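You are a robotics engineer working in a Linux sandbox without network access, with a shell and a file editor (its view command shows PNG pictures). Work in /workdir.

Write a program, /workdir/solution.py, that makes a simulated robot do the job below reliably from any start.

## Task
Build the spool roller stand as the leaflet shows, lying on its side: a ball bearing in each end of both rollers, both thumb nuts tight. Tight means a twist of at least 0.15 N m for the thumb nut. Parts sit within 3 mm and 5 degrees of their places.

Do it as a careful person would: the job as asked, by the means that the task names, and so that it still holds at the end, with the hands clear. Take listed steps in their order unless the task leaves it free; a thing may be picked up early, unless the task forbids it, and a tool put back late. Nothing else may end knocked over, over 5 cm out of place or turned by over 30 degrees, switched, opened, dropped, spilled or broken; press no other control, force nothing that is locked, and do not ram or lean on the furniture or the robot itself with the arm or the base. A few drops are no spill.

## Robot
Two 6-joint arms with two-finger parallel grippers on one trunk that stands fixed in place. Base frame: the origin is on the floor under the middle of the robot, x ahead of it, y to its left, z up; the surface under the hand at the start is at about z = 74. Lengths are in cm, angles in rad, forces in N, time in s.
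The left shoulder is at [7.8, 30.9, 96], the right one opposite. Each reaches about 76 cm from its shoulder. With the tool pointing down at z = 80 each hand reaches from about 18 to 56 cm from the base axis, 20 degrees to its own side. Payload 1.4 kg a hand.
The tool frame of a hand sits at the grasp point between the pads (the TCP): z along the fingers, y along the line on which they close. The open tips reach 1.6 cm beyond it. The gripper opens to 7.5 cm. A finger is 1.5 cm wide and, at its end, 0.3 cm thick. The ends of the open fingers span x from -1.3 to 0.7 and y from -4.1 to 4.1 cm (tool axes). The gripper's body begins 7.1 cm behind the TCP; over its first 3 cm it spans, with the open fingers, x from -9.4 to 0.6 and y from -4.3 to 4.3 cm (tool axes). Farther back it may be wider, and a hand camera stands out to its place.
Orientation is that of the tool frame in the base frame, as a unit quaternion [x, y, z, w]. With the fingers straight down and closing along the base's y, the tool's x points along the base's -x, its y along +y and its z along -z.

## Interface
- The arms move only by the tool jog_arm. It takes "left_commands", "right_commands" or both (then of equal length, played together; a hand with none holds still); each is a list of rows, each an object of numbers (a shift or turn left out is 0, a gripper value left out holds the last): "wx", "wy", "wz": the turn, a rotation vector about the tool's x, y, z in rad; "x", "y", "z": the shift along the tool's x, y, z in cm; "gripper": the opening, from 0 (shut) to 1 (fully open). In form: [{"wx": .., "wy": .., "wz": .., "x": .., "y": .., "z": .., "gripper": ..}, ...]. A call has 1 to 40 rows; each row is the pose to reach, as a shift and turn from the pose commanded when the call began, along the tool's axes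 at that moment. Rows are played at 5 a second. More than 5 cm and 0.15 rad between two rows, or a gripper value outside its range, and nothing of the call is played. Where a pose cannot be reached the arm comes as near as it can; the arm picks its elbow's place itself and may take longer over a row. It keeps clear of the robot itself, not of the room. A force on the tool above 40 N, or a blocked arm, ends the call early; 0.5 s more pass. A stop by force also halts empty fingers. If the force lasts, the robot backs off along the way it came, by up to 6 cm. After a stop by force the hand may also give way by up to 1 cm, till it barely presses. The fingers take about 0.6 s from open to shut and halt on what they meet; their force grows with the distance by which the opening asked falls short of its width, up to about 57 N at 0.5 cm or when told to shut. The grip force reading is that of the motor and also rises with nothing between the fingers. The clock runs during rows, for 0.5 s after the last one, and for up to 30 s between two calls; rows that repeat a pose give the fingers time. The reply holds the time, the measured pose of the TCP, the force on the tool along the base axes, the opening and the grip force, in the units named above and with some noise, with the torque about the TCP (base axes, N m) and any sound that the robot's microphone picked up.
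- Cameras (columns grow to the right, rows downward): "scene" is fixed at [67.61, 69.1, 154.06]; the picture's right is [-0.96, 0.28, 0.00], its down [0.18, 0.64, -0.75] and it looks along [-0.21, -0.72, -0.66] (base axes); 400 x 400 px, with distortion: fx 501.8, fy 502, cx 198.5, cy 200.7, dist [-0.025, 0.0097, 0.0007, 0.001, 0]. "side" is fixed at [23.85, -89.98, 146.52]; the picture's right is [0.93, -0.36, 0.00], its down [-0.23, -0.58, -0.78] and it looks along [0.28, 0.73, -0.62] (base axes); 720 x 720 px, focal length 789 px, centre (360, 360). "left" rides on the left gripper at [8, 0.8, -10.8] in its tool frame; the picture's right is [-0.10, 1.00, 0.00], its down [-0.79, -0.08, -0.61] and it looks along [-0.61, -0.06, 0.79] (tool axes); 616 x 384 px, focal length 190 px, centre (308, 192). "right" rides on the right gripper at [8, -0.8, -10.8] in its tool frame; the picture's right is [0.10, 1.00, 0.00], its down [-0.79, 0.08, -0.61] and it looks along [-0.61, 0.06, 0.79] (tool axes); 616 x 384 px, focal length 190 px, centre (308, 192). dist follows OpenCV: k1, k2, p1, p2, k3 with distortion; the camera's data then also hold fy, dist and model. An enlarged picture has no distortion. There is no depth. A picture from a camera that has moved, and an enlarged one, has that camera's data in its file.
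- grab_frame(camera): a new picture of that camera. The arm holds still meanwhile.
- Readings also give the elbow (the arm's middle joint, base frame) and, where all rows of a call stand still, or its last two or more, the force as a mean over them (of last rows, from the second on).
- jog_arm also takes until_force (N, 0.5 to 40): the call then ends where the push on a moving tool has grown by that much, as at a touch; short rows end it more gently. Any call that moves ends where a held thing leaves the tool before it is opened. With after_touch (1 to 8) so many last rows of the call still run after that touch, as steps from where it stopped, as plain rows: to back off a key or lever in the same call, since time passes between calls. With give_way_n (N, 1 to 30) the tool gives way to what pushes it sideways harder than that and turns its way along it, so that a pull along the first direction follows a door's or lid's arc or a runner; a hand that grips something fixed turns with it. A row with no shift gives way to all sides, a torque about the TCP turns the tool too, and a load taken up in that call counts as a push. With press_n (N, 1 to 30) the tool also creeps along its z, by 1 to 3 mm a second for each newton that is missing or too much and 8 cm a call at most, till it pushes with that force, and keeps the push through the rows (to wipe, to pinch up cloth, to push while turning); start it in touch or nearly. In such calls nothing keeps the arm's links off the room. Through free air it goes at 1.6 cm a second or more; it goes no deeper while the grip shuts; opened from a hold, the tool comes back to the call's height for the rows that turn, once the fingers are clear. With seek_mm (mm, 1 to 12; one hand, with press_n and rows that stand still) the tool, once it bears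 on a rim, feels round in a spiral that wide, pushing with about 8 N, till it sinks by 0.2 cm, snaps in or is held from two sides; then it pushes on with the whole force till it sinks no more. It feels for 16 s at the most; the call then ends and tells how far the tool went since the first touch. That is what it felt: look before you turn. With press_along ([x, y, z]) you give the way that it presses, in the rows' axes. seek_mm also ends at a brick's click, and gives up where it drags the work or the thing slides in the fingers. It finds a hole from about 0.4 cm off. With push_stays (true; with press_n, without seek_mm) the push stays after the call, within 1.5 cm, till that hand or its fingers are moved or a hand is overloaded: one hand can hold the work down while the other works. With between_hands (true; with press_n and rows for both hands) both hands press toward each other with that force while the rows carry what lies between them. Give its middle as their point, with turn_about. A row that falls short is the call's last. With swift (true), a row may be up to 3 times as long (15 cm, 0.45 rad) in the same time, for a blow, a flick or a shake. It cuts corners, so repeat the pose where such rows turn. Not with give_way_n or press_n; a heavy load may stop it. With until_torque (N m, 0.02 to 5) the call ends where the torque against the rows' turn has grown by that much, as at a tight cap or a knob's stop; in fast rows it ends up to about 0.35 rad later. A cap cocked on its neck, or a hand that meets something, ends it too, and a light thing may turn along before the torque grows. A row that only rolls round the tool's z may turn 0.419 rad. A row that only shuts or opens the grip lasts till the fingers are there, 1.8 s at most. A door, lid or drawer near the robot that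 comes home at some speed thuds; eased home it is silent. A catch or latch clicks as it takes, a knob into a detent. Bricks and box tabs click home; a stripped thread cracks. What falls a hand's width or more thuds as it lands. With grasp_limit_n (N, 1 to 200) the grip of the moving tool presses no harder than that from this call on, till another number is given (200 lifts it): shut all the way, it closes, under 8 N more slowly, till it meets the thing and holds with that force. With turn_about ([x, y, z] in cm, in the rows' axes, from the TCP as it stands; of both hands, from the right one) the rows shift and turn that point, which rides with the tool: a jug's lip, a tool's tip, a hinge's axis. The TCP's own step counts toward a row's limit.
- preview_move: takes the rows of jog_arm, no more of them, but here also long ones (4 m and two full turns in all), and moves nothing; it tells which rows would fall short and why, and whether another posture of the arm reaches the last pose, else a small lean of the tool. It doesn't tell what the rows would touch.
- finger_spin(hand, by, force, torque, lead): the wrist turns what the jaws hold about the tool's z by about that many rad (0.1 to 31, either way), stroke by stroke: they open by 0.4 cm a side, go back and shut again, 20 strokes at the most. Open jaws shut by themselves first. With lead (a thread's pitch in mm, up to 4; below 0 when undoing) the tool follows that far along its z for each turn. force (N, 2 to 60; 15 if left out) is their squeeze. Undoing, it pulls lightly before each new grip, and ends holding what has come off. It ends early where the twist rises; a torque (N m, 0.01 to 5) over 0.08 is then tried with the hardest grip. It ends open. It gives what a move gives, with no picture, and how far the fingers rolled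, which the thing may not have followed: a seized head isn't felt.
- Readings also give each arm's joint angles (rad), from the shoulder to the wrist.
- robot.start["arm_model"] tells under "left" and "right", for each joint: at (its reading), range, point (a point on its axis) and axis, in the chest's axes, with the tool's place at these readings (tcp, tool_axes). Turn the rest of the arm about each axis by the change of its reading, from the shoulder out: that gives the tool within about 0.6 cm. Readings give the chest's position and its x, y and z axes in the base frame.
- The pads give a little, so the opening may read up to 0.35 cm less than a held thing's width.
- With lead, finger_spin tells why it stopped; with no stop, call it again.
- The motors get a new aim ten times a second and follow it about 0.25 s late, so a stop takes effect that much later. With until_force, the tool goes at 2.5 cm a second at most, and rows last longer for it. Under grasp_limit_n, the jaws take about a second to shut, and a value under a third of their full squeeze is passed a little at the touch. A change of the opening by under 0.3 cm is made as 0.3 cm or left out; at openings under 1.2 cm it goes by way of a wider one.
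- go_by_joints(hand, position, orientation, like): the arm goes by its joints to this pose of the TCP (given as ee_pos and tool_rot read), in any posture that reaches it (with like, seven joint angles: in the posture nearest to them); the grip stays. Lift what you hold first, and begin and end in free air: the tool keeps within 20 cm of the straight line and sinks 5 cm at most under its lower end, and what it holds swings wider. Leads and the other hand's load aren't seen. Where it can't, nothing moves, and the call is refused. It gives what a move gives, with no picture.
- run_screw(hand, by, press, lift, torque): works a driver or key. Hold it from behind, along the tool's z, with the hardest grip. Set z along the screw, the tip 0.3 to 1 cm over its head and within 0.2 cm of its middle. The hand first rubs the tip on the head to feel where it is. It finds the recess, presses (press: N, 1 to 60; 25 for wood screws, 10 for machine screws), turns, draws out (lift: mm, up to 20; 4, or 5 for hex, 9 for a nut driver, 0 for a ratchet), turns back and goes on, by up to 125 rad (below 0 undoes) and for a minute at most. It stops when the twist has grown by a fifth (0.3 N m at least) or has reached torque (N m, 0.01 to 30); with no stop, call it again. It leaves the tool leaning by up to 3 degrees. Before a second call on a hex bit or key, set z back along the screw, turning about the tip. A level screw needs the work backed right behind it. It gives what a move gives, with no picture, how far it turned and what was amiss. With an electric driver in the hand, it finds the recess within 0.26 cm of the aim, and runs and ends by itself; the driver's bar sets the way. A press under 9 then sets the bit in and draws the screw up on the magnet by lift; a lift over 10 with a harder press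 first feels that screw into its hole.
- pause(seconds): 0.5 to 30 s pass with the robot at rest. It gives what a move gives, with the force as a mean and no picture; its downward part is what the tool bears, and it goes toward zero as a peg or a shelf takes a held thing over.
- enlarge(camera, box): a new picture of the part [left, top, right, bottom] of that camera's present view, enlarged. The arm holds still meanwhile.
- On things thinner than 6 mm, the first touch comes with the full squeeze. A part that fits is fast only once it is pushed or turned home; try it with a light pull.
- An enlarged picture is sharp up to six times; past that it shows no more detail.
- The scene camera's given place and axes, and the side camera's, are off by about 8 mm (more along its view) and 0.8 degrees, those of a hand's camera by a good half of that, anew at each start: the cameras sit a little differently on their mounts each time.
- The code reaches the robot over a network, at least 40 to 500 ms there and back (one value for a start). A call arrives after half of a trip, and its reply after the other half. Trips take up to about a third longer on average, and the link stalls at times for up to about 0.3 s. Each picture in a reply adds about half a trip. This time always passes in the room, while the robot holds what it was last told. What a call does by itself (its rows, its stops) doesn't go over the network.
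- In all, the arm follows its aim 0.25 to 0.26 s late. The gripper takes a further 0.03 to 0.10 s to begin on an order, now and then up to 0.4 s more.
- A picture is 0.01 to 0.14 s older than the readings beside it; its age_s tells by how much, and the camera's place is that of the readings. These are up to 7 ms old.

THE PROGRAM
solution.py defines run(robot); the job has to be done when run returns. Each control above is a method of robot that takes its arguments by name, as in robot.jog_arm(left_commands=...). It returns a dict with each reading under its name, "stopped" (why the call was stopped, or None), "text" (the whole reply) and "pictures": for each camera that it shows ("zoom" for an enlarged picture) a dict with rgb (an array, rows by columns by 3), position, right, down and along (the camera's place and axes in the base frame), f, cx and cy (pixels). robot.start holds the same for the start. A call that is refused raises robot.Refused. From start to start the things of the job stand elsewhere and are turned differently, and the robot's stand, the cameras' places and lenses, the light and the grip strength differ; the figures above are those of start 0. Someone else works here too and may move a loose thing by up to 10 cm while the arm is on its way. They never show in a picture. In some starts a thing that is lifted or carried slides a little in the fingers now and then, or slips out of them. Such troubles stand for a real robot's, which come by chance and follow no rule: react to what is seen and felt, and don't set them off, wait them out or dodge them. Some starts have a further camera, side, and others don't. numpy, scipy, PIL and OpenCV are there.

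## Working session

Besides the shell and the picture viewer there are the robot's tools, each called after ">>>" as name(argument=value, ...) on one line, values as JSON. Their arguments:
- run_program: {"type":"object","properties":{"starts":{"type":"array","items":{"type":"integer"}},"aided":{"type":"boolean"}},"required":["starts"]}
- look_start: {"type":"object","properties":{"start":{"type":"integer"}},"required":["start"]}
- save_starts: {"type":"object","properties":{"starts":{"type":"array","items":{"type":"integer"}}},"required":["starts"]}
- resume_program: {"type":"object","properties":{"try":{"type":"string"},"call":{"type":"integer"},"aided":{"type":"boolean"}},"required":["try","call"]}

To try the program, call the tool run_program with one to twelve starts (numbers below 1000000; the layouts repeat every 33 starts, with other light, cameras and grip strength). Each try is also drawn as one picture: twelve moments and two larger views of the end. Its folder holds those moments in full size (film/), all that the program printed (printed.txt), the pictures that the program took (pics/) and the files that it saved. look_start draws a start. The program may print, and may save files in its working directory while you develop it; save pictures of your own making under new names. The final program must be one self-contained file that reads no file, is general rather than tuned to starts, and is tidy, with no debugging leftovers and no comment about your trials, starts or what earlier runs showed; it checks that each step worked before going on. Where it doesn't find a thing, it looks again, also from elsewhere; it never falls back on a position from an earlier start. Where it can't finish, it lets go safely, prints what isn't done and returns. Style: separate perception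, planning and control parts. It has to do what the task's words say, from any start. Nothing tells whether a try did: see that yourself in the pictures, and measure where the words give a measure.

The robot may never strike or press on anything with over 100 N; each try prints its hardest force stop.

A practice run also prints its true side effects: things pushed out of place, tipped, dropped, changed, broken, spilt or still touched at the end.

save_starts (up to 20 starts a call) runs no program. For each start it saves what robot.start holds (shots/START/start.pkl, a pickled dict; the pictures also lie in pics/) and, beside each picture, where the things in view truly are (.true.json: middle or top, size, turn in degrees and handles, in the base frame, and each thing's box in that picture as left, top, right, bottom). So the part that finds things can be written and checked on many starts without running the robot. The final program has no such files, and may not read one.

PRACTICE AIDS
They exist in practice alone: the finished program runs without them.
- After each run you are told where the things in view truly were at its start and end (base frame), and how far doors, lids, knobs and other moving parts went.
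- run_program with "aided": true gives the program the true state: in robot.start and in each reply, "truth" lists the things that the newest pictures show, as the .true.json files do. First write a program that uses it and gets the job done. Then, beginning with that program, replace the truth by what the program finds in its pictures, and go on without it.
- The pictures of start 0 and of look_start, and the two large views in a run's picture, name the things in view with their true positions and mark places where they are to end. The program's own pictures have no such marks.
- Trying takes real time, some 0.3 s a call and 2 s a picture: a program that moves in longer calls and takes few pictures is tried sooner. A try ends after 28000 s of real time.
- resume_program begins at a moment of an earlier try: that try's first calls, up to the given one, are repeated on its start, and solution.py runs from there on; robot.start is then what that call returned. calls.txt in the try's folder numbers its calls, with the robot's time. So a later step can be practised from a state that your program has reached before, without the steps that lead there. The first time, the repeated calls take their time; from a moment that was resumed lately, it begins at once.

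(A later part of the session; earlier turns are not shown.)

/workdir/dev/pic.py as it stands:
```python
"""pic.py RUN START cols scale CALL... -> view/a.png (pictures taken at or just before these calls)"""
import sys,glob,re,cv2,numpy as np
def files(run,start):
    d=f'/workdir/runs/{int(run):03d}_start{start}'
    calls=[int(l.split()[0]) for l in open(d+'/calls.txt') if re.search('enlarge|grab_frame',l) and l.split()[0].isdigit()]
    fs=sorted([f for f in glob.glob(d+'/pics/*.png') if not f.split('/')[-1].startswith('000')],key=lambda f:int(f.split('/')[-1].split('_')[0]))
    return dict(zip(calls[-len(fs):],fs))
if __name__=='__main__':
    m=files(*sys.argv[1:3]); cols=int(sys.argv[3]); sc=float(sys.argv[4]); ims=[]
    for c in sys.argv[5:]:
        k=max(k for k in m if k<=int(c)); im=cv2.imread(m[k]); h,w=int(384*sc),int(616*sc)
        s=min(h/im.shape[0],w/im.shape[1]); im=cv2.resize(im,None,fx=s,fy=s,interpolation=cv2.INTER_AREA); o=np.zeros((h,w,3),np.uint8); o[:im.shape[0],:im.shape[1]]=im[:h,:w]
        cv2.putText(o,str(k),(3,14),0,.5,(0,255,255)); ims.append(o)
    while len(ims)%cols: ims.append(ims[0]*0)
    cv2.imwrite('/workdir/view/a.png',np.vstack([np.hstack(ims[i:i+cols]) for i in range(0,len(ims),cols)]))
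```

```bash
cd /workdir; python3 dev/pic.py 48 430 6 0.42 39 41 44 47 52 53 55 58 60 63 66 68 166 168 171 174 178 179 181 182 184 186 189 192 259 261 264 267 272 276 277 279 280 282 284 287; cp view/a.png view/b.png; python3 dev/pic.py 48 431 5 0.5 62 64 67 70 75 76 79 80 82 83 85 87 90 93 96; for r in 44,53 166,175 259,273; do sed -n ${r}p runs/048_start430/calls.txt | tr '\n' ';' | sed 's/jog_arm/j/g; s/enlarge/e/g; s/grab_frame/g/g'; echo; done; sed -n 62,76p runs/048_start431/calls.txt | tr '\n' ';' | sed 's/jog_arm/j/g; s/enlarge/e/g; s/grab_frame/g/g'
```

```text
44 99.6 s e;45 101.9 s j;46 104.0 s j;47 104.4 s j;48 106.6 s j;49 108.2 s j;50 115.7 s j;51 123.2 s j;52 123.3 s g;53 124.3 s e;
166 333.6 s g;167 337.4 s j;168 337.5 s e;169 337.9 s e;170 339.8 s j;171 340.8 s j;172 347.6 s j;173 354.9 s j;174 355.0 s g;175 355.2 s e;
259 499.4 s g;260 503.8 s j;261 503.9 s e;262 506.4 s j;263 508.0 s j;264 508.1 s e;265 510.5 s j;266 512.4 s j;267 514.6 s j;268 517.2 s j;269 518.2 s j;270 523.9 s j;271 531.2 s j;272 531.3 s g;273 531.5 s e;
62 150.6 s g;63 155.3 s j;64 155.5 s e;65 158.2 s j;66 159.8 s j;67 160.0 s e;68 162.4 s j;69 164.3 s j;70 166.6 s j;71 169.3 s j;72 170.3 s j;73 175.9 s j;74 182.8 s j;75 183.0 s g;76 183.3 s e;
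```

View /workdir/view/b.png

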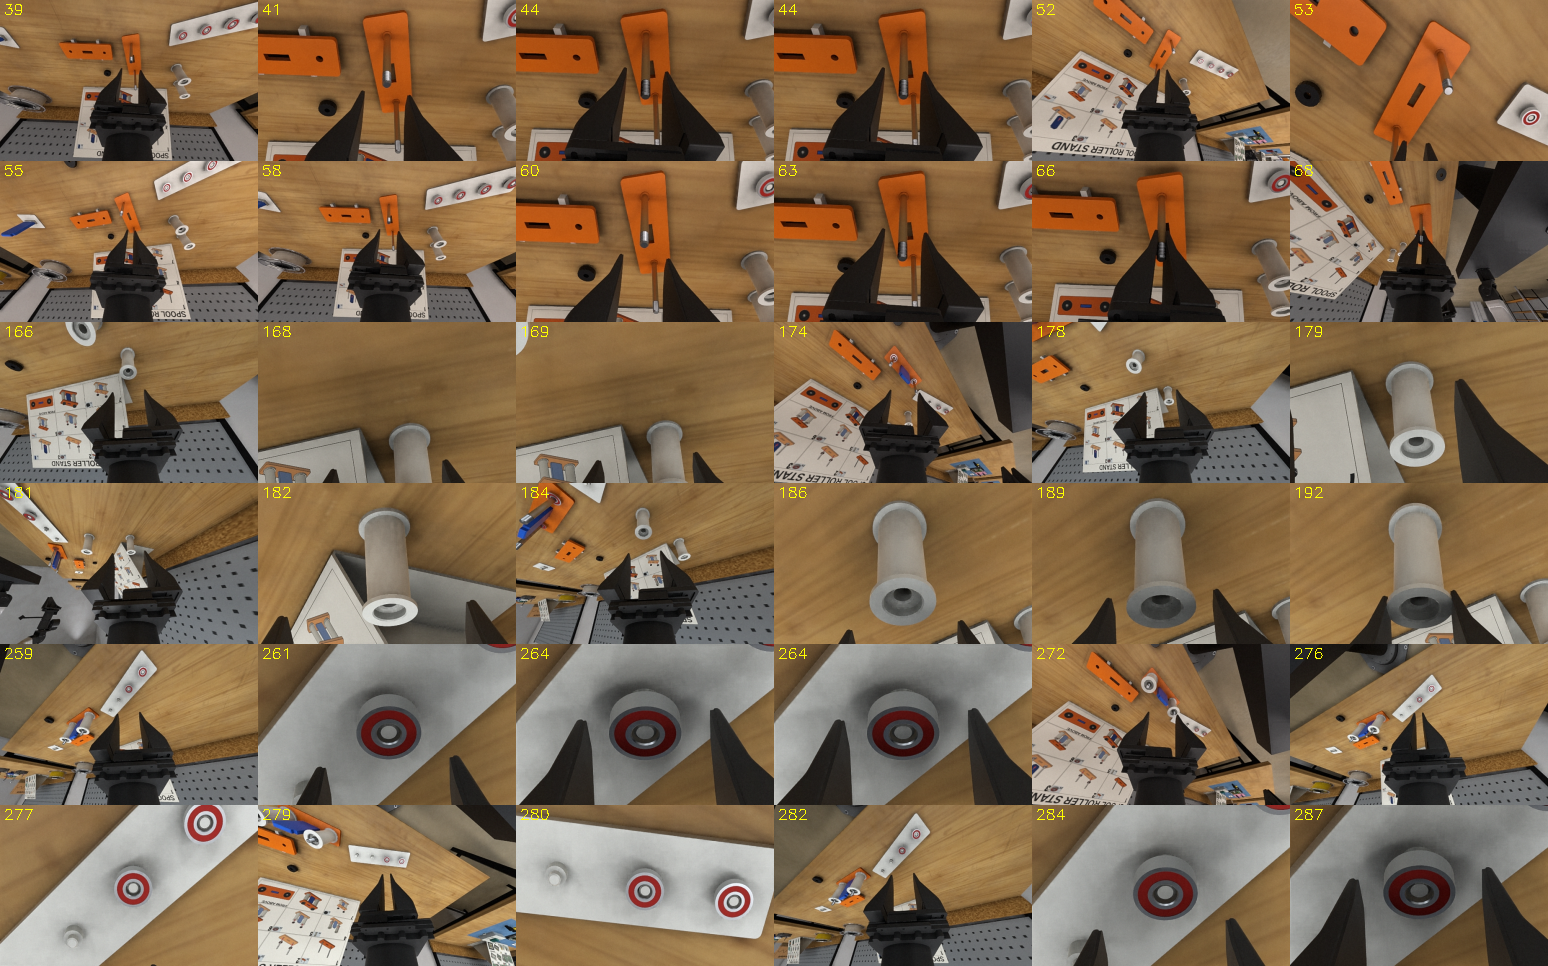

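View /workdir/view/a.png

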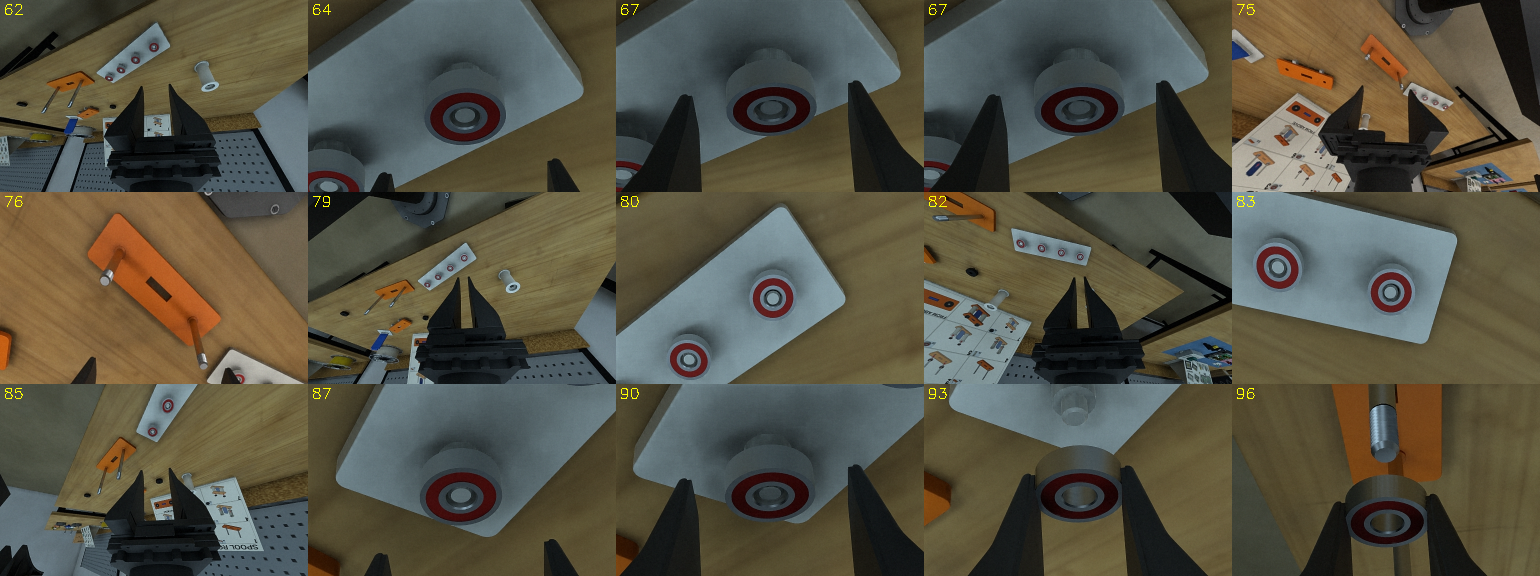

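```bash
cd /workdir; cmp solution.py dev/final_v1.py && echo same; wc -l solution.py; ls src; grep -n "def clearance" -A45 src/f_plan.py
```

```text
same
2943 solution.py
a_base.py
b_shapes.py
b_zchain.py
c_vision.py
d_belief.py
e_eye.py
f_plan.py
g_arm.py
h_cell.py
i_scout.py
j_fitter.py
k_nuts.py
l_job.py
171:    def clearance(tool, opening, obstacles):
172-        """The gaps that the fingers leave, and that the rest of the hand leaves."""
173-        parts, clutter = (apply(inv(tool), p[np.linalg.norm(p - tool[:3, 3], axis=1) < 34]) for p in obstacles)
174-        fingers = gripper_solids(opening)[:-1]
175-        near = parts[np.linalg.norm(parts, axis=1) < 14]
176-        finger_gap = min(solid.distance(near).min(initial=9.0) for solid in fingers)
177-        if min(apply(tool, solid.skin)[:, 2].min() for solid in fingers) < BENCH:
178-            finger_gap = 0.0
179-        everything = np.vstack([parts, clutter])
180-        hand_gap = min(min(solid.distance(everything).min(initial=9.0), apply(tool, solid.skin)[:, 2].min() - BENCH)
181-                       for solid in (GRIPPER_BODY, HAND_CAMERA, WRIST))
182-        return finger_gap, hand_gap
183-
184-    def reach_costs(self, hand, tools, rises):
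185-        """What each of these tool poses costs in posture, when the tool has to be that much higher too."""
186-        costs = 0.0
187-        for rise in rises:
188-            joints, room = self.belief.joints_for(hand, pose(UP * rise) @ tools)
189-            gap = self.body_gap(self.belief.chains[hand].forward(joints))
190-            elbow = 8 * np.clip(0.9 - joints[..., 2], 0, None) + 2 * np.clip(joints[..., 2] - 2.5, 0, None)
191-            awkward = 4 * np.clip(0.2 - room, 0, None) + 0.15 * joints[..., 5] ** 2 + elbow + np.clip(2.5 - gap, 0, None)
192-            costs = np.maximum(costs, np.where((room > JOINT_MARGIN) & (gap > 1.2), awkward, np.inf))
193-        return costs + 15 * tools[..., 2, 1] ** 2 + self.repeat_costs(hand, tools)
194-
195-    @staticmethod
196-    def body_gap(tools):
197-        """How far a hand in each of these poses is from the robot's body."""
198-        balls = HAND_BALLS @ np.swapaxes(tools[..., :3, :3], -1, -2) + tools[..., None, :3, 3]
199-        return (ROBOT_BODY.distance(balls) - HAND_RADII).min(-1)
200-
201-    def repeat_costs(self, hand, tools):
202-        """A pose like one that has failed is dear, and one like two that have failed is ruled out."""
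203-        count = sum((np.linalg.norm(tools[..., :3, 3] - tried[:3, 3], axis=-1) < 2)
204-                    & (np.sum(tools[..., :3, :3] * tried[:3, :3], axis=(-1, -2)) > 1 + 2 * np.cos(35 * DEG))
205-                    for each, tried in self.tried if each == hand)
206-        return np.where(count < 2, 3.0 * count, np.inf)
207-
208-    def best_of(self, tools, costs, opening, obstacles):
209-        """The cheapest of these tool poses once clearance is counted in, as its cost and index."""
210-        best = np.inf, 0
211-        for index in np.argsort(costs):
212-            if costs[index] >= best[0]:
213-                break
214-            finger_gap, hand_gap = self.clearance(tools[index], opening, obstacles)
215-            if finger_gap > 0.05 and hand_gap > 0.3:
216-                tight = 2 * max(0.8 - finger_gap, 0) + max(2 - hand_gap, 0) + self.stub_cost(tools[index], opening)
```

```bash
cd /workdir; cat src/f_plan.py; cat dev/t_431.py; cat dev/t_sight.py
```

```text
# ======================================================================================
# Planning: ways to hold each part
# ======================================================================================

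FULL_OPENING = 7.5
POINTING_DOWN = np.diag([-1.0, 1.0, -1.0])
JOINT_MARGIN = 0.04
NO_PLAN = np.inf, None, None


class Trouble(Exception):
    """A step did not work out."""


class Missing(Trouble):
    """A part does not show where it should be."""


class Lost(Trouble):
    """A part does not show anywhere."""


class Slipped(Trouble):
    """A part does not show in the fingers as it was taken."""


def tool_rotation(course, tilt=0.0, roll=0.0):
    """Fingers down and the camera behind them, then tilted forward along the course and rolled sideways."""
    return rot_z(course) @ rot([0, -tilt, 0]) @ POINTING_DOWN @ rot([roll, 0, 0])


def course_of(tool):
    return float(np.arctan2(-tool[0, 1], tool[1, 1]))


def tilt_of(tool):
    return float(np.arctan2(-tool[2, 0], -tool[2, 2]))


@dataclass
class Hold:
    """The tool's pose in a part's axes, the part's width between the pads, and the opening to come with."""
    tool: np.ndarray
    width: float
    opening: float
    cost: float
    swing: np.ndarray = field(default_factory=pose)       # the step that the tool makes on the part as the fingers close
    part: np.ndarray = field(default_factory=pose)        # for a fallen part, its own axes as it is taken

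    @property
    def askew(self):
        return norm(rot_vector(self.swing[:3, :3])) > DEG


def pinch(point, course, tilt, width, spare, roll=0.0, cost=0.0):
    """A hold whose fingertips come down to the level of this point, on both sides of it."""
    rotation = tool_rotation(course, tilt, roll)
    contact = np.array([0.05 + 0.5 * tilt, 0, 1.6])
    place = np.asarray(point) + UP * (0.55 - abs(contact[0])) * abs(np.sin(tilt)) - rotation @ contact
    return Hold(pose(place, rotation), width, min(width + spare, FULL_OPENING), cost)


def tilted(point, course, width, spare, best, most=45, step=5):
    """Holds at all tilts; those near the best one, in degrees, cost least."""
    return [pinch(point, course, tilt * DEG, width, spare, cost=((tilt - best) / 22) ** 2 + (tilt < 0))
            for tilt in (-25, -15, -7, *range(0, most + 1, step))]


def bearing_holds():
    """The steepest holds are a last resort, as the camera sees little of the bearing's face in them."""
    holds = tilted((0, 0, 0.12), 0, 2 * Bearing.radius, 1.6, 10, 40)
    return [replace(hold, cost=hold.cost + 3 * (tilt_of(hold.tool) > 32 * DEG)) for hold in holds]


def side_plate_holds():
    """Holds at the middle and the ends. To reach a far plate the fingers come askew, and turn it as they close."""
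    holds = [replace(hold, cost=hold.cost + 1) for hold in tilted((0, 0, 0.12), 0, Plate.width, 1.8, 10)]
    for along, tilt, askew in itertools.product((0, -5.8, 5.8), range(0, 41, 10), range(-4, 5)):
        if tilt >= 30 or not askew:
            point, cost = (along, 0, -0.25), ((tilt - 10) / 22) ** 2 + abs(along) / 2 + 1.5 * abs(askew)
            hold = pinch(point, 6 * askew * DEG, tilt * DEG, Plate.width, 1.8 + abs(askew) / 4, -2 * askew * DEG, cost)
            holds.append(replace(hold, swing=inv(hold.tool) @ pinch(point, 0, tilt * DEG, 0, 0).tool))
    return holds


def righting_holds(points, width, rolls=(0,), least=-35):
    """Holds on a fallen part, most of them so steep that the tool can swing through a right angle."""
    return [pinch(point, course, tilt * DEG, width, 1.8, roll * DEG, 0.5 * (tilt < 0) + rank)
            for rank, point in enumerate(points) for course in (0, np.pi) for roll in rolls
            for tilt in (-35, -30, -25, 0, 20, 25, 30, 35, 40, 45) if tilt >= least]


HOLDS = {
    SIDE_PLATE: side_plate_holds(),
    BRACE: tilted((0, 0, 6.4), np.pi / 2, Brace.width, 1.8, 15),
    ROLLER: tilted((0, 0, 6.5), 0, 2 * Roller.flange_radius, 1.8, 15),
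    BEARING: bearing_holds(),
    NUT: tilted((0, 0, 0.25), 0, 2 * Nut.radius, 1.6, 0, 40, 10),
    LYING_BRACE: righting_holds([(2.2, 0, 0.12)], Brace.width),
    LYING_ROLLER: righting_holds([(3.55, 0, 1.1)], 2 * Roller.flange_radius, (0, -20, 20)),
    EDGEWISE_BRACE: righting_holds([(2.6, 0, 1.9), (1.0, 0, 1.9)], Brace.thickness),
    EDGEWISE_BEARING: righting_holds([(0, 0, 0.5)], 2 * Bearing.radius, least=0),
    EDGEWISE_NUT: righting_holds([(0.2, 0, 0.75)], 2 * Nut.radius),
    FLIPPED_NUT: righting_holds([(0, 0, 0.12)], 2 * Nut.radius),
    LYING_STAND: [hold for end in ENDS for hold in righting_holds([(-0.5, end * Plate.pitch, 1.0)], 2 * AxlePlate.radius)],
}
TAMPING_HOLDS = tilted((0, 0, Bearing.height + 0.5), 0, 2 * AxlePlate.radius, 0.6, 10, 30)


def stand_holds(stand):
    """The stand is held by an axle, or by the side plate once a nut keeps that on."""
    if stand.has(NUT):
        return tilted((0, 0, SidePlate.seat - 0.25), 0, Plate.width, 1.8, 10, 30)
    height = 9.45 if stand.has(SIDE_PLATE) else 8.7 if stand.has(BRACE) else 7.0
    return [hold for course in np.arange(0, 360, 15) * DEG
            for hold in tilted((Plate.pitch, 0, height), course, 2 * AxlePlate.radius, 2.6, 10)]


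def nut_tool(place, course, tilt):
    """The tool's pose for turning the nut whose underside is at this place."""
    return pinch(place + 0.5 * UP, course, tilt, 0, 0).tool


def steadying_holds(end):
    """Holds on one end of the side plate that lean away from the other end, in the stand's axes."""
    return [pinch((end * 6.3, 0, 8.3), np.pi * (end > 0), tilt * DEG, Plate.width, 1.8, cost=((tilt - 50) / 22) ** 2)
            for tilt in (30, 40, 50, 60)]


@dataclass
class Sweep:
    """How a hand turns a nut: the tool's tilt, and the courses at which a stroke begins and ends."""
    hand: str
    tilt: float
    first: float
    last: float

    @property
    def span(self):
        return self.first - self.last


def equivalents(shape, where):
    """All poses in which the part would look the same."""
    step = shape.symmetry or 15 * DEG
    return np.array([where @ pose(rotation=rot_z(turn)) for turn in np.arange(0, 2 * np.pi - 1e-6, step)])


# ======================================================================================
# Planning: reach, clearance and paths
# ======================================================================================

class Planner:
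    """Chooses holds, places and paths from what is believed."""
    TRAVEL_LEVEL = BENCH + 12.5       # no part on the bench reaches up to here
    RUN_IN = 0.9
    BACK_OFF = np.array([0.011, 0, 0, 0, 0.03, 0.04])

    def __init__(self, belief, bench):
        self.belief, self.bench = belief, bench
        self.tried = []               # the hands and poses with which the present part has not been got hold of

    def obstacles(self, without=()):
        """Points on the known parts, and points on whatever else covers the bench."""
        parts = [apply(t.pose, t.shape.skin()) for t in self.belief.things if t not in without]
        return np.vstack(parts + [np.zeros((0, 3))]), self.bench.clutter()

    @staticmethod
    def clearance(tool, opening, obstacles):
        """The gaps that the fingers leave, and that the rest of the hand leaves."""
        parts, clutter = (apply(inv(tool), p[np.linalg.norm(p - tool[:3, 3], axis=1) < 34]) for p in obstacles)
        fingers = gripper_solids(opening)[:-1]
        near = parts[np.linalg.norm(parts, axis=1) < 14]
        finger_gap = min(solid.distance(near).min(initial=9.0) for solid in fingers)
        if min(apply(tool, solid.skin)[:, 2].min() for solid in fingers) < BENCH:
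            finger_gap = 0.0
        everything = np.vstack([parts, clutter])
        hand_gap = min(min(solid.distance(everything).min(initial=9.0), apply(tool, solid.skin)[:, 2].min() - BENCH)
                       for solid in (GRIPPER_BODY, HAND_CAMERA, WRIST))
        return finger_gap, hand_gap

    def reach_costs(self, hand, tools, rises):
        """What each of these tool poses costs in posture, when the tool has to be that much higher too."""
        costs = 0.0
        for rise in rises:
            joints, room = self.belief.joints_for(hand, pose(UP * rise) @ tools)
            gap = self.body_gap(self.belief.chains[hand].forward(joints))
            elbow = 8 * np.clip(0.9 - joints[..., 2], 0, None) + 2 * np.clip(joints[..., 2] - 2.5, 0, None)
            awkward = 4 * np.clip(0.2 - room, 0, None) + 0.15 * joints[..., 5] ** 2 + elbow + np.clip(2.5 - gap, 0, None)
            costs = np.maximum(costs, np.where((room > JOINT_MARGIN) & (gap > 1.2), awkward, np.inf))
        return costs + 15 * tools[..., 2, 1] ** 2 + self.repeat_costs(hand, tools)

    @staticmethod
    def body_gap(tools):
        """How far a hand in each of these poses is from the robot's body."""
        balls = HAND_BALLS @ np.swapaxes(tools[..., :3, :3], -1, -2) + tools[..., None, :3, 3]
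        return (ROBOT_BODY.distance(balls) - HAND_RADII).min(-1)

    def repeat_costs(self, hand, tools):
        """A pose like one that has failed is dear, and one like two that have failed is ruled out."""
        count = sum((np.linalg.norm(tools[..., :3, 3] - tried[:3, 3], axis=-1) < 2)
                    & (np.sum(tools[..., :3, :3] * tried[:3, :3], axis=(-1, -2)) > 1 + 2 * np.cos(35 * DEG))
                    for each, tried in self.tried if each == hand)
        return np.where(count < 2, 3.0 * count, np.inf)

    def best_of(self, tools, costs, opening, obstacles):
        """The cheapest of these tool poses once clearance is counted in, as its cost and index."""
        best = np.inf, 0
        for index in np.argsort(costs):
            if costs[index] >= best[0]:
                break
            finger_gap, hand_gap = self.clearance(tools[index], opening, obstacles)
            if finger_gap > 0.05 and hand_gap > 0.3:
                tight = 2 * max(0.8 - finger_gap, 0) + max(2 - hand_gap, 0) + self.stub_cost(tools[index], opening)
                best = min(best, (costs[index] + tight + self.sight_cost(tools[index], obstacles[0]), index))
        return best

    @staticmethod
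    def sight_cost(tool, parts):
        """The cost of parts that stand between the hand's camera and its fingertips."""
        sight = apply(tool, np.linspace(FINGERTIPS, Belief.CAMERA_AT, 20)[5:])
        return 3 * np.clip(1.4 - cdist(sight, parts).min(initial=9.0), 0, 1)

    def stub_cost(self, tool, opening):
        """The cost of fingertips that come down to the bench where it is not bare."""
        tips = apply(tool, [(x, side * (opening / 2 + 0.2), 1.6) for x in (-0.7, 0.6) for side in (-1, 1)])
        room = self.bench.room[self.bench.index(tips[tips[:, 2] < BENCH + 0.8])]
        return 3 * np.clip(0.9 - room.min(initial=9.0), 0, 2.5)

    def best_goal(self, hand, way, goals, rises):
        """The first of these poses, or one that looks like it, in which the hand can put its load down this way.

        A part that sits deep in the fingers has to be let go a little higher. Gives None if no pose will do.
        """
        load, obstacles = self.belief.loads[hand], self.obstacles()
        for lift, goal in itertools.product((0, 0.2, 0.4, 0.6, 0.8), goals):
            choices = equivalents(way, shifted(goal, UP * lift))
            tools = choices @ way.inner @ inv(load.pose)
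            cost, index = self.best_of(tools, self.reach_costs(hand, tools, rises), load.width + 1.0, obstacles)
            if np.isfinite(cost):
                return choices[index]
        return None

    def landings(self, hand, spots):
        """Ways and poses for putting the load on the bench; one that has turned far in the fingers has to lean at last."""
        load = self.belief.loads[hand]
        proper = load.way or load.shape
        yield proper, spots
        spots = self.free_spots(proper, self.belief.tool(hand)[:3, 3])
        yield proper, spots
        tilt = np.clip(tilt_of(proper.inner @ inv(load.pose)), -20 * DEG, 35 * DEG)
        yield Tipping(tool_rotation(0, tilt) @ load.pose[:3, :3], proper.settled), spots

    def landing(self, hand, spots):
        """The first way of putting the load on the bench that the hand can manage, and the part's pose there."""
        for way, goals in self.landings(hand, spots):
            goal = self.best_goal(hand, way, goals, (0.5, 2))
            if goal is not None:
                return way, goal @ way.inner
        raise Trouble(f"the {way.name} cannot be put down as it is held")

    def transfer(self, thing, goal, rises, holds=None, hands=HANDS, way=None):
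        """The cost, the hand and the hold, in the thing's axes, that take it to the goal best.

        At the goal it is upright, unless way is the shape that it has when fallen.
        """
        shape, way = thing.shape, way or thing.shape.part
        obstacles = self.obstacles([thing])
        holds = HOLDS[shape] if holds is None else holds
        starts, ends = equivalents(shape, thing.pose), equivalents(way, goal) @ way.inner @ inv(shape.inner)
        picks = starts @ np.array([hold.tool for hold in holds])[:, None]
        places = ends @ np.array([hold.tool @ hold.swing for hold in holds])[:, None]
        best = NO_PLAN
        for hand in hands:
            pick_costs, place_costs = self.reach_costs(hand, picks, (0, 3.5)), self.reach_costs(hand, places, rises)
            bounds = pick_costs.min(1) + place_costs.min(1) + [hold.cost for hold in holds]
            for k in np.argsort(bounds):
                if bounds[k] >= best[0]:
                    break
                hold = holds[k]
                pick_cost, index = self.best_of(picks[k], pick_costs[k], hold.opening, obstacles)
                place_cost, _ = self.best_of(places[k], place_costs[k], hold.width + 0.7, obstacles)
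                if pick_cost + place_cost + hold.cost < best[0]:
                    turn = inv(thing.pose) @ starts[index]
                    part = turn @ shape.inner if isinstance(shape, Fallen) else hold.part
                    best = pick_cost + place_cost + hold.cost, hand, replace(hold, tool=turn @ hold.tool, part=part)
        return best

    def rooms(self, shape, spots, without=None):
        """How much bare bench a part would have around it in each of these poses."""
        bare = self.bench.bare & (self.bench.inland > 1.5)
        for thing in self.belief.things:
            if thing is not without:
                bare &= ~self.bench.beneath(thing, 1.5 if thing.shape.height > 5 else 0.5)
        outline = np.einsum("sij,nj->sni", spots[:, :3, :3], shape.skin()[::4]) + spots[:, None, :3, 3]
        return self.bench.distances(bare)[self.bench.index(outline)].min(1)

    def spot_costs(self, spots):
        """How ill these poses suit the stand: far from a hand, askew, short of room, or in the way of low parts."""
        room = self.rooms(PLATE, spots, self.belief.stand)
        axles = spots[:, None, :2, 3] + spots[:, None, :2, 0] * [[-Plate.pitch], [Plate.pitch]]
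        far = np.max([np.linalg.norm(axles - chain.shoulder[:2], axis=-1).max(1) for chain in self.belief.chains.values()], 0)
        askew = np.arcsin(np.clip(np.abs(spots[:, 0, 0]), 0, 1))
        costs = (np.clip(far - 47, 0, None) / 8) ** 2 + (askew / (28 * DEG)) ** 3 + (np.clip(5 - room, 0, None) / 3) ** 2
        costs += (np.clip(np.abs(spots[:, 0, 3] - 40) - 2, 0, None) / 7) ** 2
        for thing in self.belief.things:
            if thing.shape.height < 5:
                local = np.einsum("sji,snj->sni", spots[:, :3, :3], apply(thing.pose, thing.shape.skin()[::7]) - spots[:, None, :3, 3])
                gaps = np.linalg.norm(np.clip(np.abs(local[..., :2]) - [Plate.length / 2, Plate.width / 2], 0, None), axis=-1)
                costs += (np.clip(5.5 - gaps.mean(1), 0, None) / 1.2) ** 2
        return np.where(room > 0.9, costs, np.inf)

    def work_spots(self):
        """Better poses for the stand than its present one, the best first."""
        stand = self.belief.stand
        grid = itertools.product(np.arange(33, 56), np.arange(-18, 19), np.arange(60, 121, 7.5) * DEG)
        spots = np.array([pose((x, y, BENCH), rot_z(turn)) for x, y, turn in grid])
        costs = self.spot_costs(spots)
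        present = self.spot_costs(stand.pose[None])[0] if stand else np.inf
        return self.spread_out(spots, np.where(costs + 0.8 < present, costs, np.inf), 2.5)

    def free_spots(self, shape, near):
        """Poses in which a part has room on the bench, the nearest first."""
        turns = np.arange(0, max(shape.symmetry, DEG), np.pi / 6)
        places = [(x, y, BENCH) for x, y in itertools.product(np.arange(28, 56), np.arange(-46, 47))]
        spots = np.array([pose(place, rot_z(turn)) for place in places for turn in turns]).reshape(len(places), -1, 4, 4)
        room = self.rooms(shape, spots.reshape(-1, 4, 4)).reshape(len(places), -1).min(1)
        costs = np.linalg.norm(spots[:, 0, :2, 3] - near[:2], axis=1) + 6 * np.clip(6 - room, 0, None)
        chosen = self.spread_out(spots[:, 0], np.where(room > 1.0, costs, np.inf), 5.0)
        return [spot @ pose(rotation=rot_z(turn)) for spot in chosen for turn in turns]

    @staticmethod
    def spread_out(spots, costs, apart, count=8):
        chosen = []
        for index in np.argsort(costs):
            if np.isinf(costs[index]) or len(chosen) == count:
                break
            if all(norm(spots[index, :3, 3] - other[:3, 3]) > apart for other in chosen):
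                chosen.append(spots[index])
        return chosen

    def in_the_way(self, thing):
        """Whether a loose part lies on the stand or against it."""
        points = apply(inv(self.belief.stand.pose) @ thing.pose, thing.shape.skin())
        return Plate.solids[0].distance(points * [1, 1, 0]).min() < 0.5

    def nearer_hand(self, point):
        return min(HANDS, key=lambda hand: norm(point[:2] - self.belief.chains[hand].shoulder[:2]))

    def vantages(self, hand, point):
        return [self.vantage(hand, point, swerve * DEG) for swerve in (0, 50, -50)]

    def vantage(self, hand, point, swerve):
        """A pose from which the hand's camera sees this point clear of the fingers."""
        course = self.belief.chains[hand].bearing(point) + swerve
        for tilt in np.arange(0, 36, 5) * DEG:
            rotation = tool_rotation(course, tilt)
            camera = rotation @ Belief.CAMERA_AT
            ahead = (BENCH + 18 + camera[2] - point[2]) * np.tan(tilt + 20 * DEG)
            place = np.r_[point[:2] - camera[:2] - ahead * radial(course)[:2], BENCH + 18]
            tool = pose(np.maximum(place, [28.5, -np.inf, 0]), rotation)
            if self.belief.joints_for(hand, tool)[1] > JOINT_MARGIN:
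                break
        return tool

    @staticmethod
    def gap_between(tools, openings):
        """The room that two hands leave between them."""
        solids = [[s.moved(tool) for s in gripper_solids(opening) + [HAND_CAMERA, WRIST]]
                  for tool, opening in zip(tools, openings)]
        skins = [np.vstack([solid.skin for solid in hand]) for hand in solids]
        return min(solid.distance(skin).min() for hand, skin in zip(solids, skins[::-1]) for solid in hand)

    def sweep(self, hand, place, tilts, partner):
        """The cost of the best stroke for a nut at this place, and that stroke; partner is the other tool's pose."""
        obstacles = self.obstacles()
        step, most = 10 * DEG, 16
        courses = self.belief.chains[hand].bearing(place) + step * np.arange(-12, 13)
        best = np.inf, None
        for tilt in tilts:
            tools = np.array([nut_tool(place, course, tilt) for course in courses])
            costs = self.reach_costs(hand, tools, (-0.7, 2.5))
            for k in np.flatnonzero(np.isfinite(costs)):
                gap = min(self.clearance(tools[k], 2 * Nut.radius + 1.2, obstacles)[1],
                          self.gap_between((tools[k], partner), (4.0, Plate.width)) - 1.2)
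                costs[k] += max(2 - gap, 0) if gap > 0.3 else np.inf
            for count in range(3, most + 1):
                means = np.convolve(costs, np.ones(count + 1) / (count + 1), "valid")
                cost = means.min() + 2 * (most / count - 1) + tilt ** 2
                if cost < best[0]:
                    best = cost, Sweep(hand, tilt, courses[means.argmin() + count], courses[means.argmin()])
        return best

    def teamwork(self, stand, end):
        """How one hand steadies the stand while the other turns the nut at this end: cost, hold and sweep."""
        place = apply(stand, (end * Plate.pitch, 0, Nut.seat))
        hand = "left" if place[1] > stand[1, 3] else "right"
        best = NO_PLAN
        for hold in steadying_holds(-end):
            tools = stand @ hold.tool[None]
            cost, _ = self.best_of(tools, self.reach_costs(OTHER[hand], tools, (0, 3)), hold.opening, self.obstacles())
            if cost + hold.cost < best[0]:
                extra, sweep = self.sweep(hand, place, np.arange(10, 41, 10) * DEG, tools[0])
                best = min(best, (cost + hold.cost + extra, hold, sweep), key=lambda plan: plan[0])
        return best

    def arc(self, hand, start, centre, angle, step, sink=0.0):
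        """Joints that turn the tool clockwise about the vertical through a point while it sinks."""
        shares = np.linspace(0, 1, int(abs(angle) / step) + 2)[1:]
        turns = np.array([pose(centre - UP * sink * share, rot_z(-angle * share)) for share in shares])
        return self.eased(hand, turns @ pose(-centre) @ start)

    def way_back(self, hand, target, centre):
        """Joints that pause for the fingers to open, lift them off a nut, and wind the tool back and down on the target."""
        here, gate = self.belief.tool(hand), shifted(target, UP * (self.RUN_IN + 0.7))
        clear = shifted(here, UP * max(gate[2, 3] - here[2, 3], 0.1))
        angle = wrap(course_of(target) - course_of(here) - np.pi / 2) + np.pi / 2
        above = pose(centre, rot_z(-angle)) @ pose(-centre) @ gate
        return np.vstack([self.eased(hand, np.array([here] * 4)), self.line(hand, clear, 0.7), self.line(hand, above, 1.0, clear),
                          self.arc(hand, above, centre, -angle, 0.14),
                          self.run_in(hand, self.eased(hand, target[None])[0], self.BACK_OFF)])

    def eased(self, hand, targets):
        """Joints for these poses, each tilted outward and drawn inward as far as it takes to reach it."""
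        chain = self.belief.chains[hand]
        joints, room = self.belief.joints_for(hand, targets)
        for tilt in np.arange(2, 60, 2) * DEG:
            short = np.flatnonzero(room < JOINT_MARGIN / 2)
            if not len(short):
                return joints
            outward = radial(chain.bearing(targets[short, :3, 3]))
            turns = Rotation.from_rotvec(np.cross(outward, UP) * tilt).as_matrix()
            places = targets[short, :3, 3] - outward * max(tilt - 20 * DEG, 0) * 20
            joints[short], room[short] = self.belief.joints_for(hand, poses(places, turns @ targets[short, :3, :3]))
        raise Trouble(f"the {hand} hand cannot reach {targets[-1, :3, 3].round(1)}")

    def line(self, hand, target, step, start=None):
        """Joints along a straight line, in steps of about that many cm."""
        start = self.belief.tool(hand) if start is None else start
        change = difference(start, target)
        count = int(np.ceil(max(norm(change[:3]) / step, norm(change[3:]) / min(0.08 * step, 0.11), 1e-3)))
        return self.eased(hand, np.array([stepped(start, change * k / count) for k in range(1, count + 1)]))

    def lifted(self, hand, tool):
        """The same pose, raised till the hand and its load pass over everything."""
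        points = [FINGERS[1][0].skin, HAND_CAMERA.skin]
        load = self.belief.loads[hand]
        if load:
            points.append(apply(load.pose, load.shape.skin()))
        return shifted(tool, UP * max(0.0, self.TRAVEL_LEVEL - apply(tool, np.vstack(points))[:, 2].min()))

    def route(self, hand, target):
        """Joints that raise the hand, and joints that swing it across and bring it straight down on the target."""
        start = self.belief.tool(hand)
        rise = self.line(hand, self.lifted(hand, start), 1.8)
        gate = shifted(target, UP * self.RUN_IN)
        above = self.lifted(hand, gate)
        descent = np.vstack([self.eased(hand, above[None]), self.line(hand, gate, 1.8, above)])
        shares = np.linspace(0, 1, 200)[:, None]
        joints = rise[-1] + (descent[0] - rise[-1]) * shares
        tools = self.belief.tool(hand, joints)
        spans = np.array([difference(a, b) for a, b in itertools.pairwise(tools)])
        length = np.maximum(np.linalg.norm(spans[:, :3], axis=1) / 3.2, np.linalg.norm(spans[:, 3:], axis=1) / 0.11)
        count = int(np.ceil(1.25 * length.sum())) + 1
        phases = np.linspace(0, 1, count + 1)[1:]
        picked = np.searchsorted(np.cumsum(length), (phases - 0.25 * np.sin(2 * np.pi * phases) / (2 * np.pi)) * length.sum())
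        swing = self.eased(hand, np.array([self.lifted(hand, tool) for tool in tools[np.minimum(picked, 199)]]))
        return rise, np.vstack([swing, descent, self.run_in(hand, self.eased(hand, target[None])[0], self.BACK_OFF)])

    def run_in(self, hand, goal, back_off):
        """The last stretch to a goal, on which each joint moves the same way every time and so takes up its play."""
        gate = self.eased(hand, shifted(self.belief.tool(hand, goal), UP * self.RUN_IN)[None])[0]
        drops, sides = np.array([[1, 1, 1, 0.8, 0.55, 0.3, 0.1, 0], [1, 1, 1, 0.6, 0.25, 0, 0, 0]])[..., None]
        return goal + (gate - goal) * drops - back_off * sides

    def correction(self, hand, target, point):
        """A hop that brings a point on the tool to where the target has it, sparing the sticky wrist if it can."""
        joints = self.belief.joints[hand]
        change = self.eased(hand, target[None])[0] - joints
        if np.abs(change[4:]).max() > 0.009:
            return self.run_in(hand, joints + change, self.BACK_OFF)
        tool, motion = self.belief.chains[hand].motion(joints)
        effect = np.diag([1, 1, 1, 3, 3, 3]) @ carried(tool[:3, :3] @ point, np.eye(3)) @ motion
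        change[:4] += np.linalg.lstsq(effect[:, :4], effect[:, 4:] @ change[4:], rcond=None)[0]
        change[4:] = 0
        return self.run_in(hand, joints + change, self.BACK_OFF * [1, 0, 0, 0, 0, 0])
import sys,json,glob,pickle,numpy as np, pic, sol as S
np.set_printoptions(precision=2,suppress=True,linewidth=200)
m=pic.files(48,431)
st=None
for f in sorted(glob.glob('/workdir/shots/*/start.pkl')):
    if int(f.split('/')[-2])%33==431%33: st=pickle.load(open(f,'rb')); print(f); break
st=st or pickle.load(open(sorted(glob.glob('/workdir/shots/*/start.pkl'))[0],'rb'))
b=S.Belief(st); mount=S.inv(S.tool_reading(st,'right'))@S.camera_pose(st['pictures']['right'])
stand=S.Stand([(s.shape,s.pose) for s in S.SEATS]+[(S.NUT,S.pose((5.2,0,9.3)))])
pts=S.apply(S.pose((37.8,-6.9,74),S.rot_z(91*S.DEG)),stand.skin())
for c in (481,488,496,500,512):
    d=json.load(open(m[c][:-3]+'json')); cam=S.camera_pose(d); tool=cam@S.inv(mount)
    print(c,'cam',cam[:3,3],'f',round(d['f']),'tool',tool[:3,3],'tilt %.0f course %.0f'%(S.tilt_of(tool)/S.DEG,S.course_of(tool)/S.DEG))
    for dz in (0,-.9,-3):
        t=S.shifted(tool,S.UP*dz); q,ok=b.chains['right'].inverse(t)
        print('    ',dz,q,ok,'room %.2f'%b.chains['right'].room(q),'gaps',np.array(S.Planner.clearance(t,4.6,(pts,np.zeros((0,3))))),'body %.1f'%S.Planner.body_gap(t))
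import h as H, sol as S, numpy as np, glob, time
keep=S.Planner.sight_cost
for ck in ['047_start414/ck_02','047_start426/ck_02','047_start428/ck_02','046_start414/ck_04','046_start414/ck_05','046_start415/ck_07','046_start416/ck_09','046_start418/ck_03']:
    job,k=H.load(f'/workdir/runs/{ck}.pkl'); b=job.belief; seat=S.SEATS[k-2]
    for f in (staticmethod(lambda *a:0.0),staticmethod(keep)):
        S.Planner.sight_cost=f; t0=time.time()
        o=[(*job.cell.planner.transfer(t,seat.goal(b.stand),seat.rises),t) for t in b.all(seat.shape)]
        c,hand,hold,t=min(o,key=lambda o:o[0])
        b.loads[hand]=S.Load(seat.shape,S.inv(hold.tool),hold.width); b.things.remove(t)
        g=job.cell.planner.best_goal(hand,seat.shape,[seat.goal(b.stand)],seat.rises); b.loads[hand]=None; 
        tool=g@hold.tool; sc=keep(tool,job.cell.planner.obstacles()[0]); b.things.append(t)
        print(ck,seat.shape.name,round(c,2),hand,t.place,'tilt %.0f course %.0f'%(S.tilt_of(tool)/S.DEG,S.course_of(tool)/S.DEG),'sight %.1f'%sc,'%.1fs'%(time.time()-t0))
```

```bash
cd /workdir/dev; python3 t_431.py; grep -n "obstacles(" ../src/*.py; grep -n "def skin" -B3 -A12 ../src/b_shapes.py | head -90; grep -n "def gripper_solids" -B22 -A12 ../src/*.py
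```

```text
/workdir/shots/2/start.pkl
481 cam [ 43.25 -15.49  77.73] f 1141 tool [ 55.66 -10.52  76.39] tilt 47 course 18
     0 [ 0.35  0.82  1.8  -0.29  1.52  0.1 ] True room 1.24 gaps [ 9.   -0.03] body 24.5
     -0.9 [ 0.35  0.84  1.8  -0.32  1.52  0.1 ] True room 1.22 gaps [ 0.   -0.43] body 24.5
     -3 [ 0.35  0.9   1.79 -0.37  1.52  0.1 ] True room 1.16 gaps [ 0.   -2.53] body 24.5
488 cam [48.82 -5.87 91.85] f 1141 tool [48.84 -6.5  78.43] tilt -35 course -68
     0 [0.24 1.25 0.86 1.21 0.99 1.39] True room 0.33 gaps [4.37 4.25] body 27.6
     -0.9 [0.24 1.27 0.86 1.19 0.99 1.39] True room 0.34 gaps [4.41 3.48] body 27.6
     -3 [0.24 1.31 0.85 1.15 0.99 1.39] True room 0.33 gaps [0.   1.38] body 27.6
496 cam [ 48.07  -8.2  101.02] f 190 tool [47.64 -4.57 88.1 ] tilt -22 course 112
     0 [ 0.76  1.05  0.75  1.37  1.97 -1.16] True room 0.17 gaps [4.2  6.08] body 21.7
     -0.9 [ 0.76  1.05  0.79  1.33  1.97 -1.16] True room 0.20 gaps [3.59 5.25] body 21.7
     -3 [ 0.76  1.06  0.85  1.26  1.97 -1.16] True room 0.28 gaps [1.99 3.38] body 21.7
500 cam [48.43 -8.11 94.33] f 1141 tool [47.09 -5.04 81.32] tilt -23 course 113
     0 [ 0.76  1.14  0.86  1.24  1.96 -1.18] True room 0.30 gaps [-0.36  1.17] body 21.1
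     -0.9 [ 0.76  1.15  0.88  1.21  1.96 -1.18] True room 0.32 gaps [-0.76  0.67] body 21.1
     -3 [ 0.76  1.18  0.9   1.16  1.96 -1.18] True room 0.38 gaps [-0.47 -0.69] body 21.1
512 cam [48.39 -8.03 94.36] f 1141 tool [47.05 -5.03 81.34] tilt -23 course 113
     0 [ 0.76  1.14  0.86  1.24  1.96 -1.18] True room 0.29 gaps [-0.38  1.13] body 21.0
     -0.9 [ 0.76  1.15  0.88  1.22  1.96 -1.18] True room 0.32 gaps [-0.81  0.66] body 21.0
     -3 [ 0.76  1.18  0.9   1.16  1.96 -1.18] True room 0.37 gaps [-0.47 -0.74] body 21.0
../src/f_plan.py:165:    def obstacles(self, without=()):
../src/f_plan.py:237:        load, obstacles = self.belief.loads[hand], self.obstacles()
../src/f_plan.py:270:        obstacles = self.obstacles([thing])
../src/f_plan.py:378:        obstacles = self.obstacles()
../src/f_plan.py:403:            cost, _ = self.best_of(tools, self.reach_costs(OTHER[hand], tools, (0, 3)), hold.opening, self.obstacles())
200-        """The parts that it consists of, each with its pose."""
201-        return [(self.part, where @ self.inner)]
202-
203:    def skin(self):
204-        return np.vstack([solid.skin for solid in self.solids])
205-
206-    def solids_at(self, where, margin=0.0):
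207-        return [solid.grown(margin).moved(where) for solid in self.solids]
208-
209-    def against_background(self, eye, edges, solids):
210-        behind = edges.points + unit(edges.points - eye) * 30
211-        covered = np.zeros(len(behind), bool)
212-        for solid in solids:
213-            covered |= solid.blocks(eye, behind)
214-        return edges.subset(~covered)
215-
../src/b_shapes.py-432-        return Edges.join(pieces)
../src/b_shapes.py-433-
../src/b_shapes.py-434-
../src/b_shapes.py-435-FINGERTIPS = np.array([0.0, 0.0, 1.2])
../src/b_shapes.py-436-FINGER_SECTIONS = ((1.6, -0.7, 0.6, 0.3), (-1.5, -3.2, 0.7, 0.8), (-4.7, -8.5, 0.7, 2.2), (-7.1, -9.5, 0.7, 2.8))
../src/b_shapes.py-437-GRIPPER_BODY = Block.box((-9.4, -4.6, -14), (0.7, 4.6, -6.8))
../src/b_shapes.py-438-HAND_CAMERA = Block.box((0, -2.8, -14), (10.5, 2.8, -8.8))
../src/b_shapes.py-439-WRIST = Block.box((-16, -4.5, -28), (0, 4.5, -13))
../src/b_shapes.py-440-ROBOT_BODY = Block.hull(list(itertools.product((-30, 15), (-45, 45), (0, 83.5))))      # the arms keep these balls out of it
../src/b_shapes.py-441-HAND_BALLS = np.array([(x, side * y, z) for x, y, z in ((-7.8, 3.4, -5.7), (10.4, 1.5, -10.7), (-1, 3.9, -3.7)) for side in (-1, 1)])
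../src/b_shapes.py-442-HAND_RADII = np.repeat([4.1, 1.5, 3.9], 2)
../src/b_shapes.py-443-
../src/b_shapes.py-444-
../src/b_shapes.py-445-def finger_corners(section, side):
../src/b_shapes.py-446-    z, back, front, thickness = section
../src/b_shapes.py-447-    return [(x, side * y, z) for x in (back, front) for y in (0, thickness)]
../src/b_shapes.py-448-
../src/b_shapes.py-449-
../src/b_shapes.py-450-FINGERS = {side: [Block.hull(finger_corners(a, side) + finger_corners(b, side))
../src/b_shapes.py-451-                  for a, b in itertools.pairwise(FINGER_SECTIONS)] for side in (-1, 1)}
../src/b_shapes.py-452-
../src/b_shapes.py-453-
../src/b_shapes.py:454:def gripper_solids(opening):
../src/b_shapes.py-455-    """The fingers and their body, in the tool's axes."""
../src/b_shapes.py-456-    return [solid.moved(pose((0, side * opening / 2, 0))) for side in (-1, 1) for solid in FINGERS[side]] + [GRIPPER_BODY]
```

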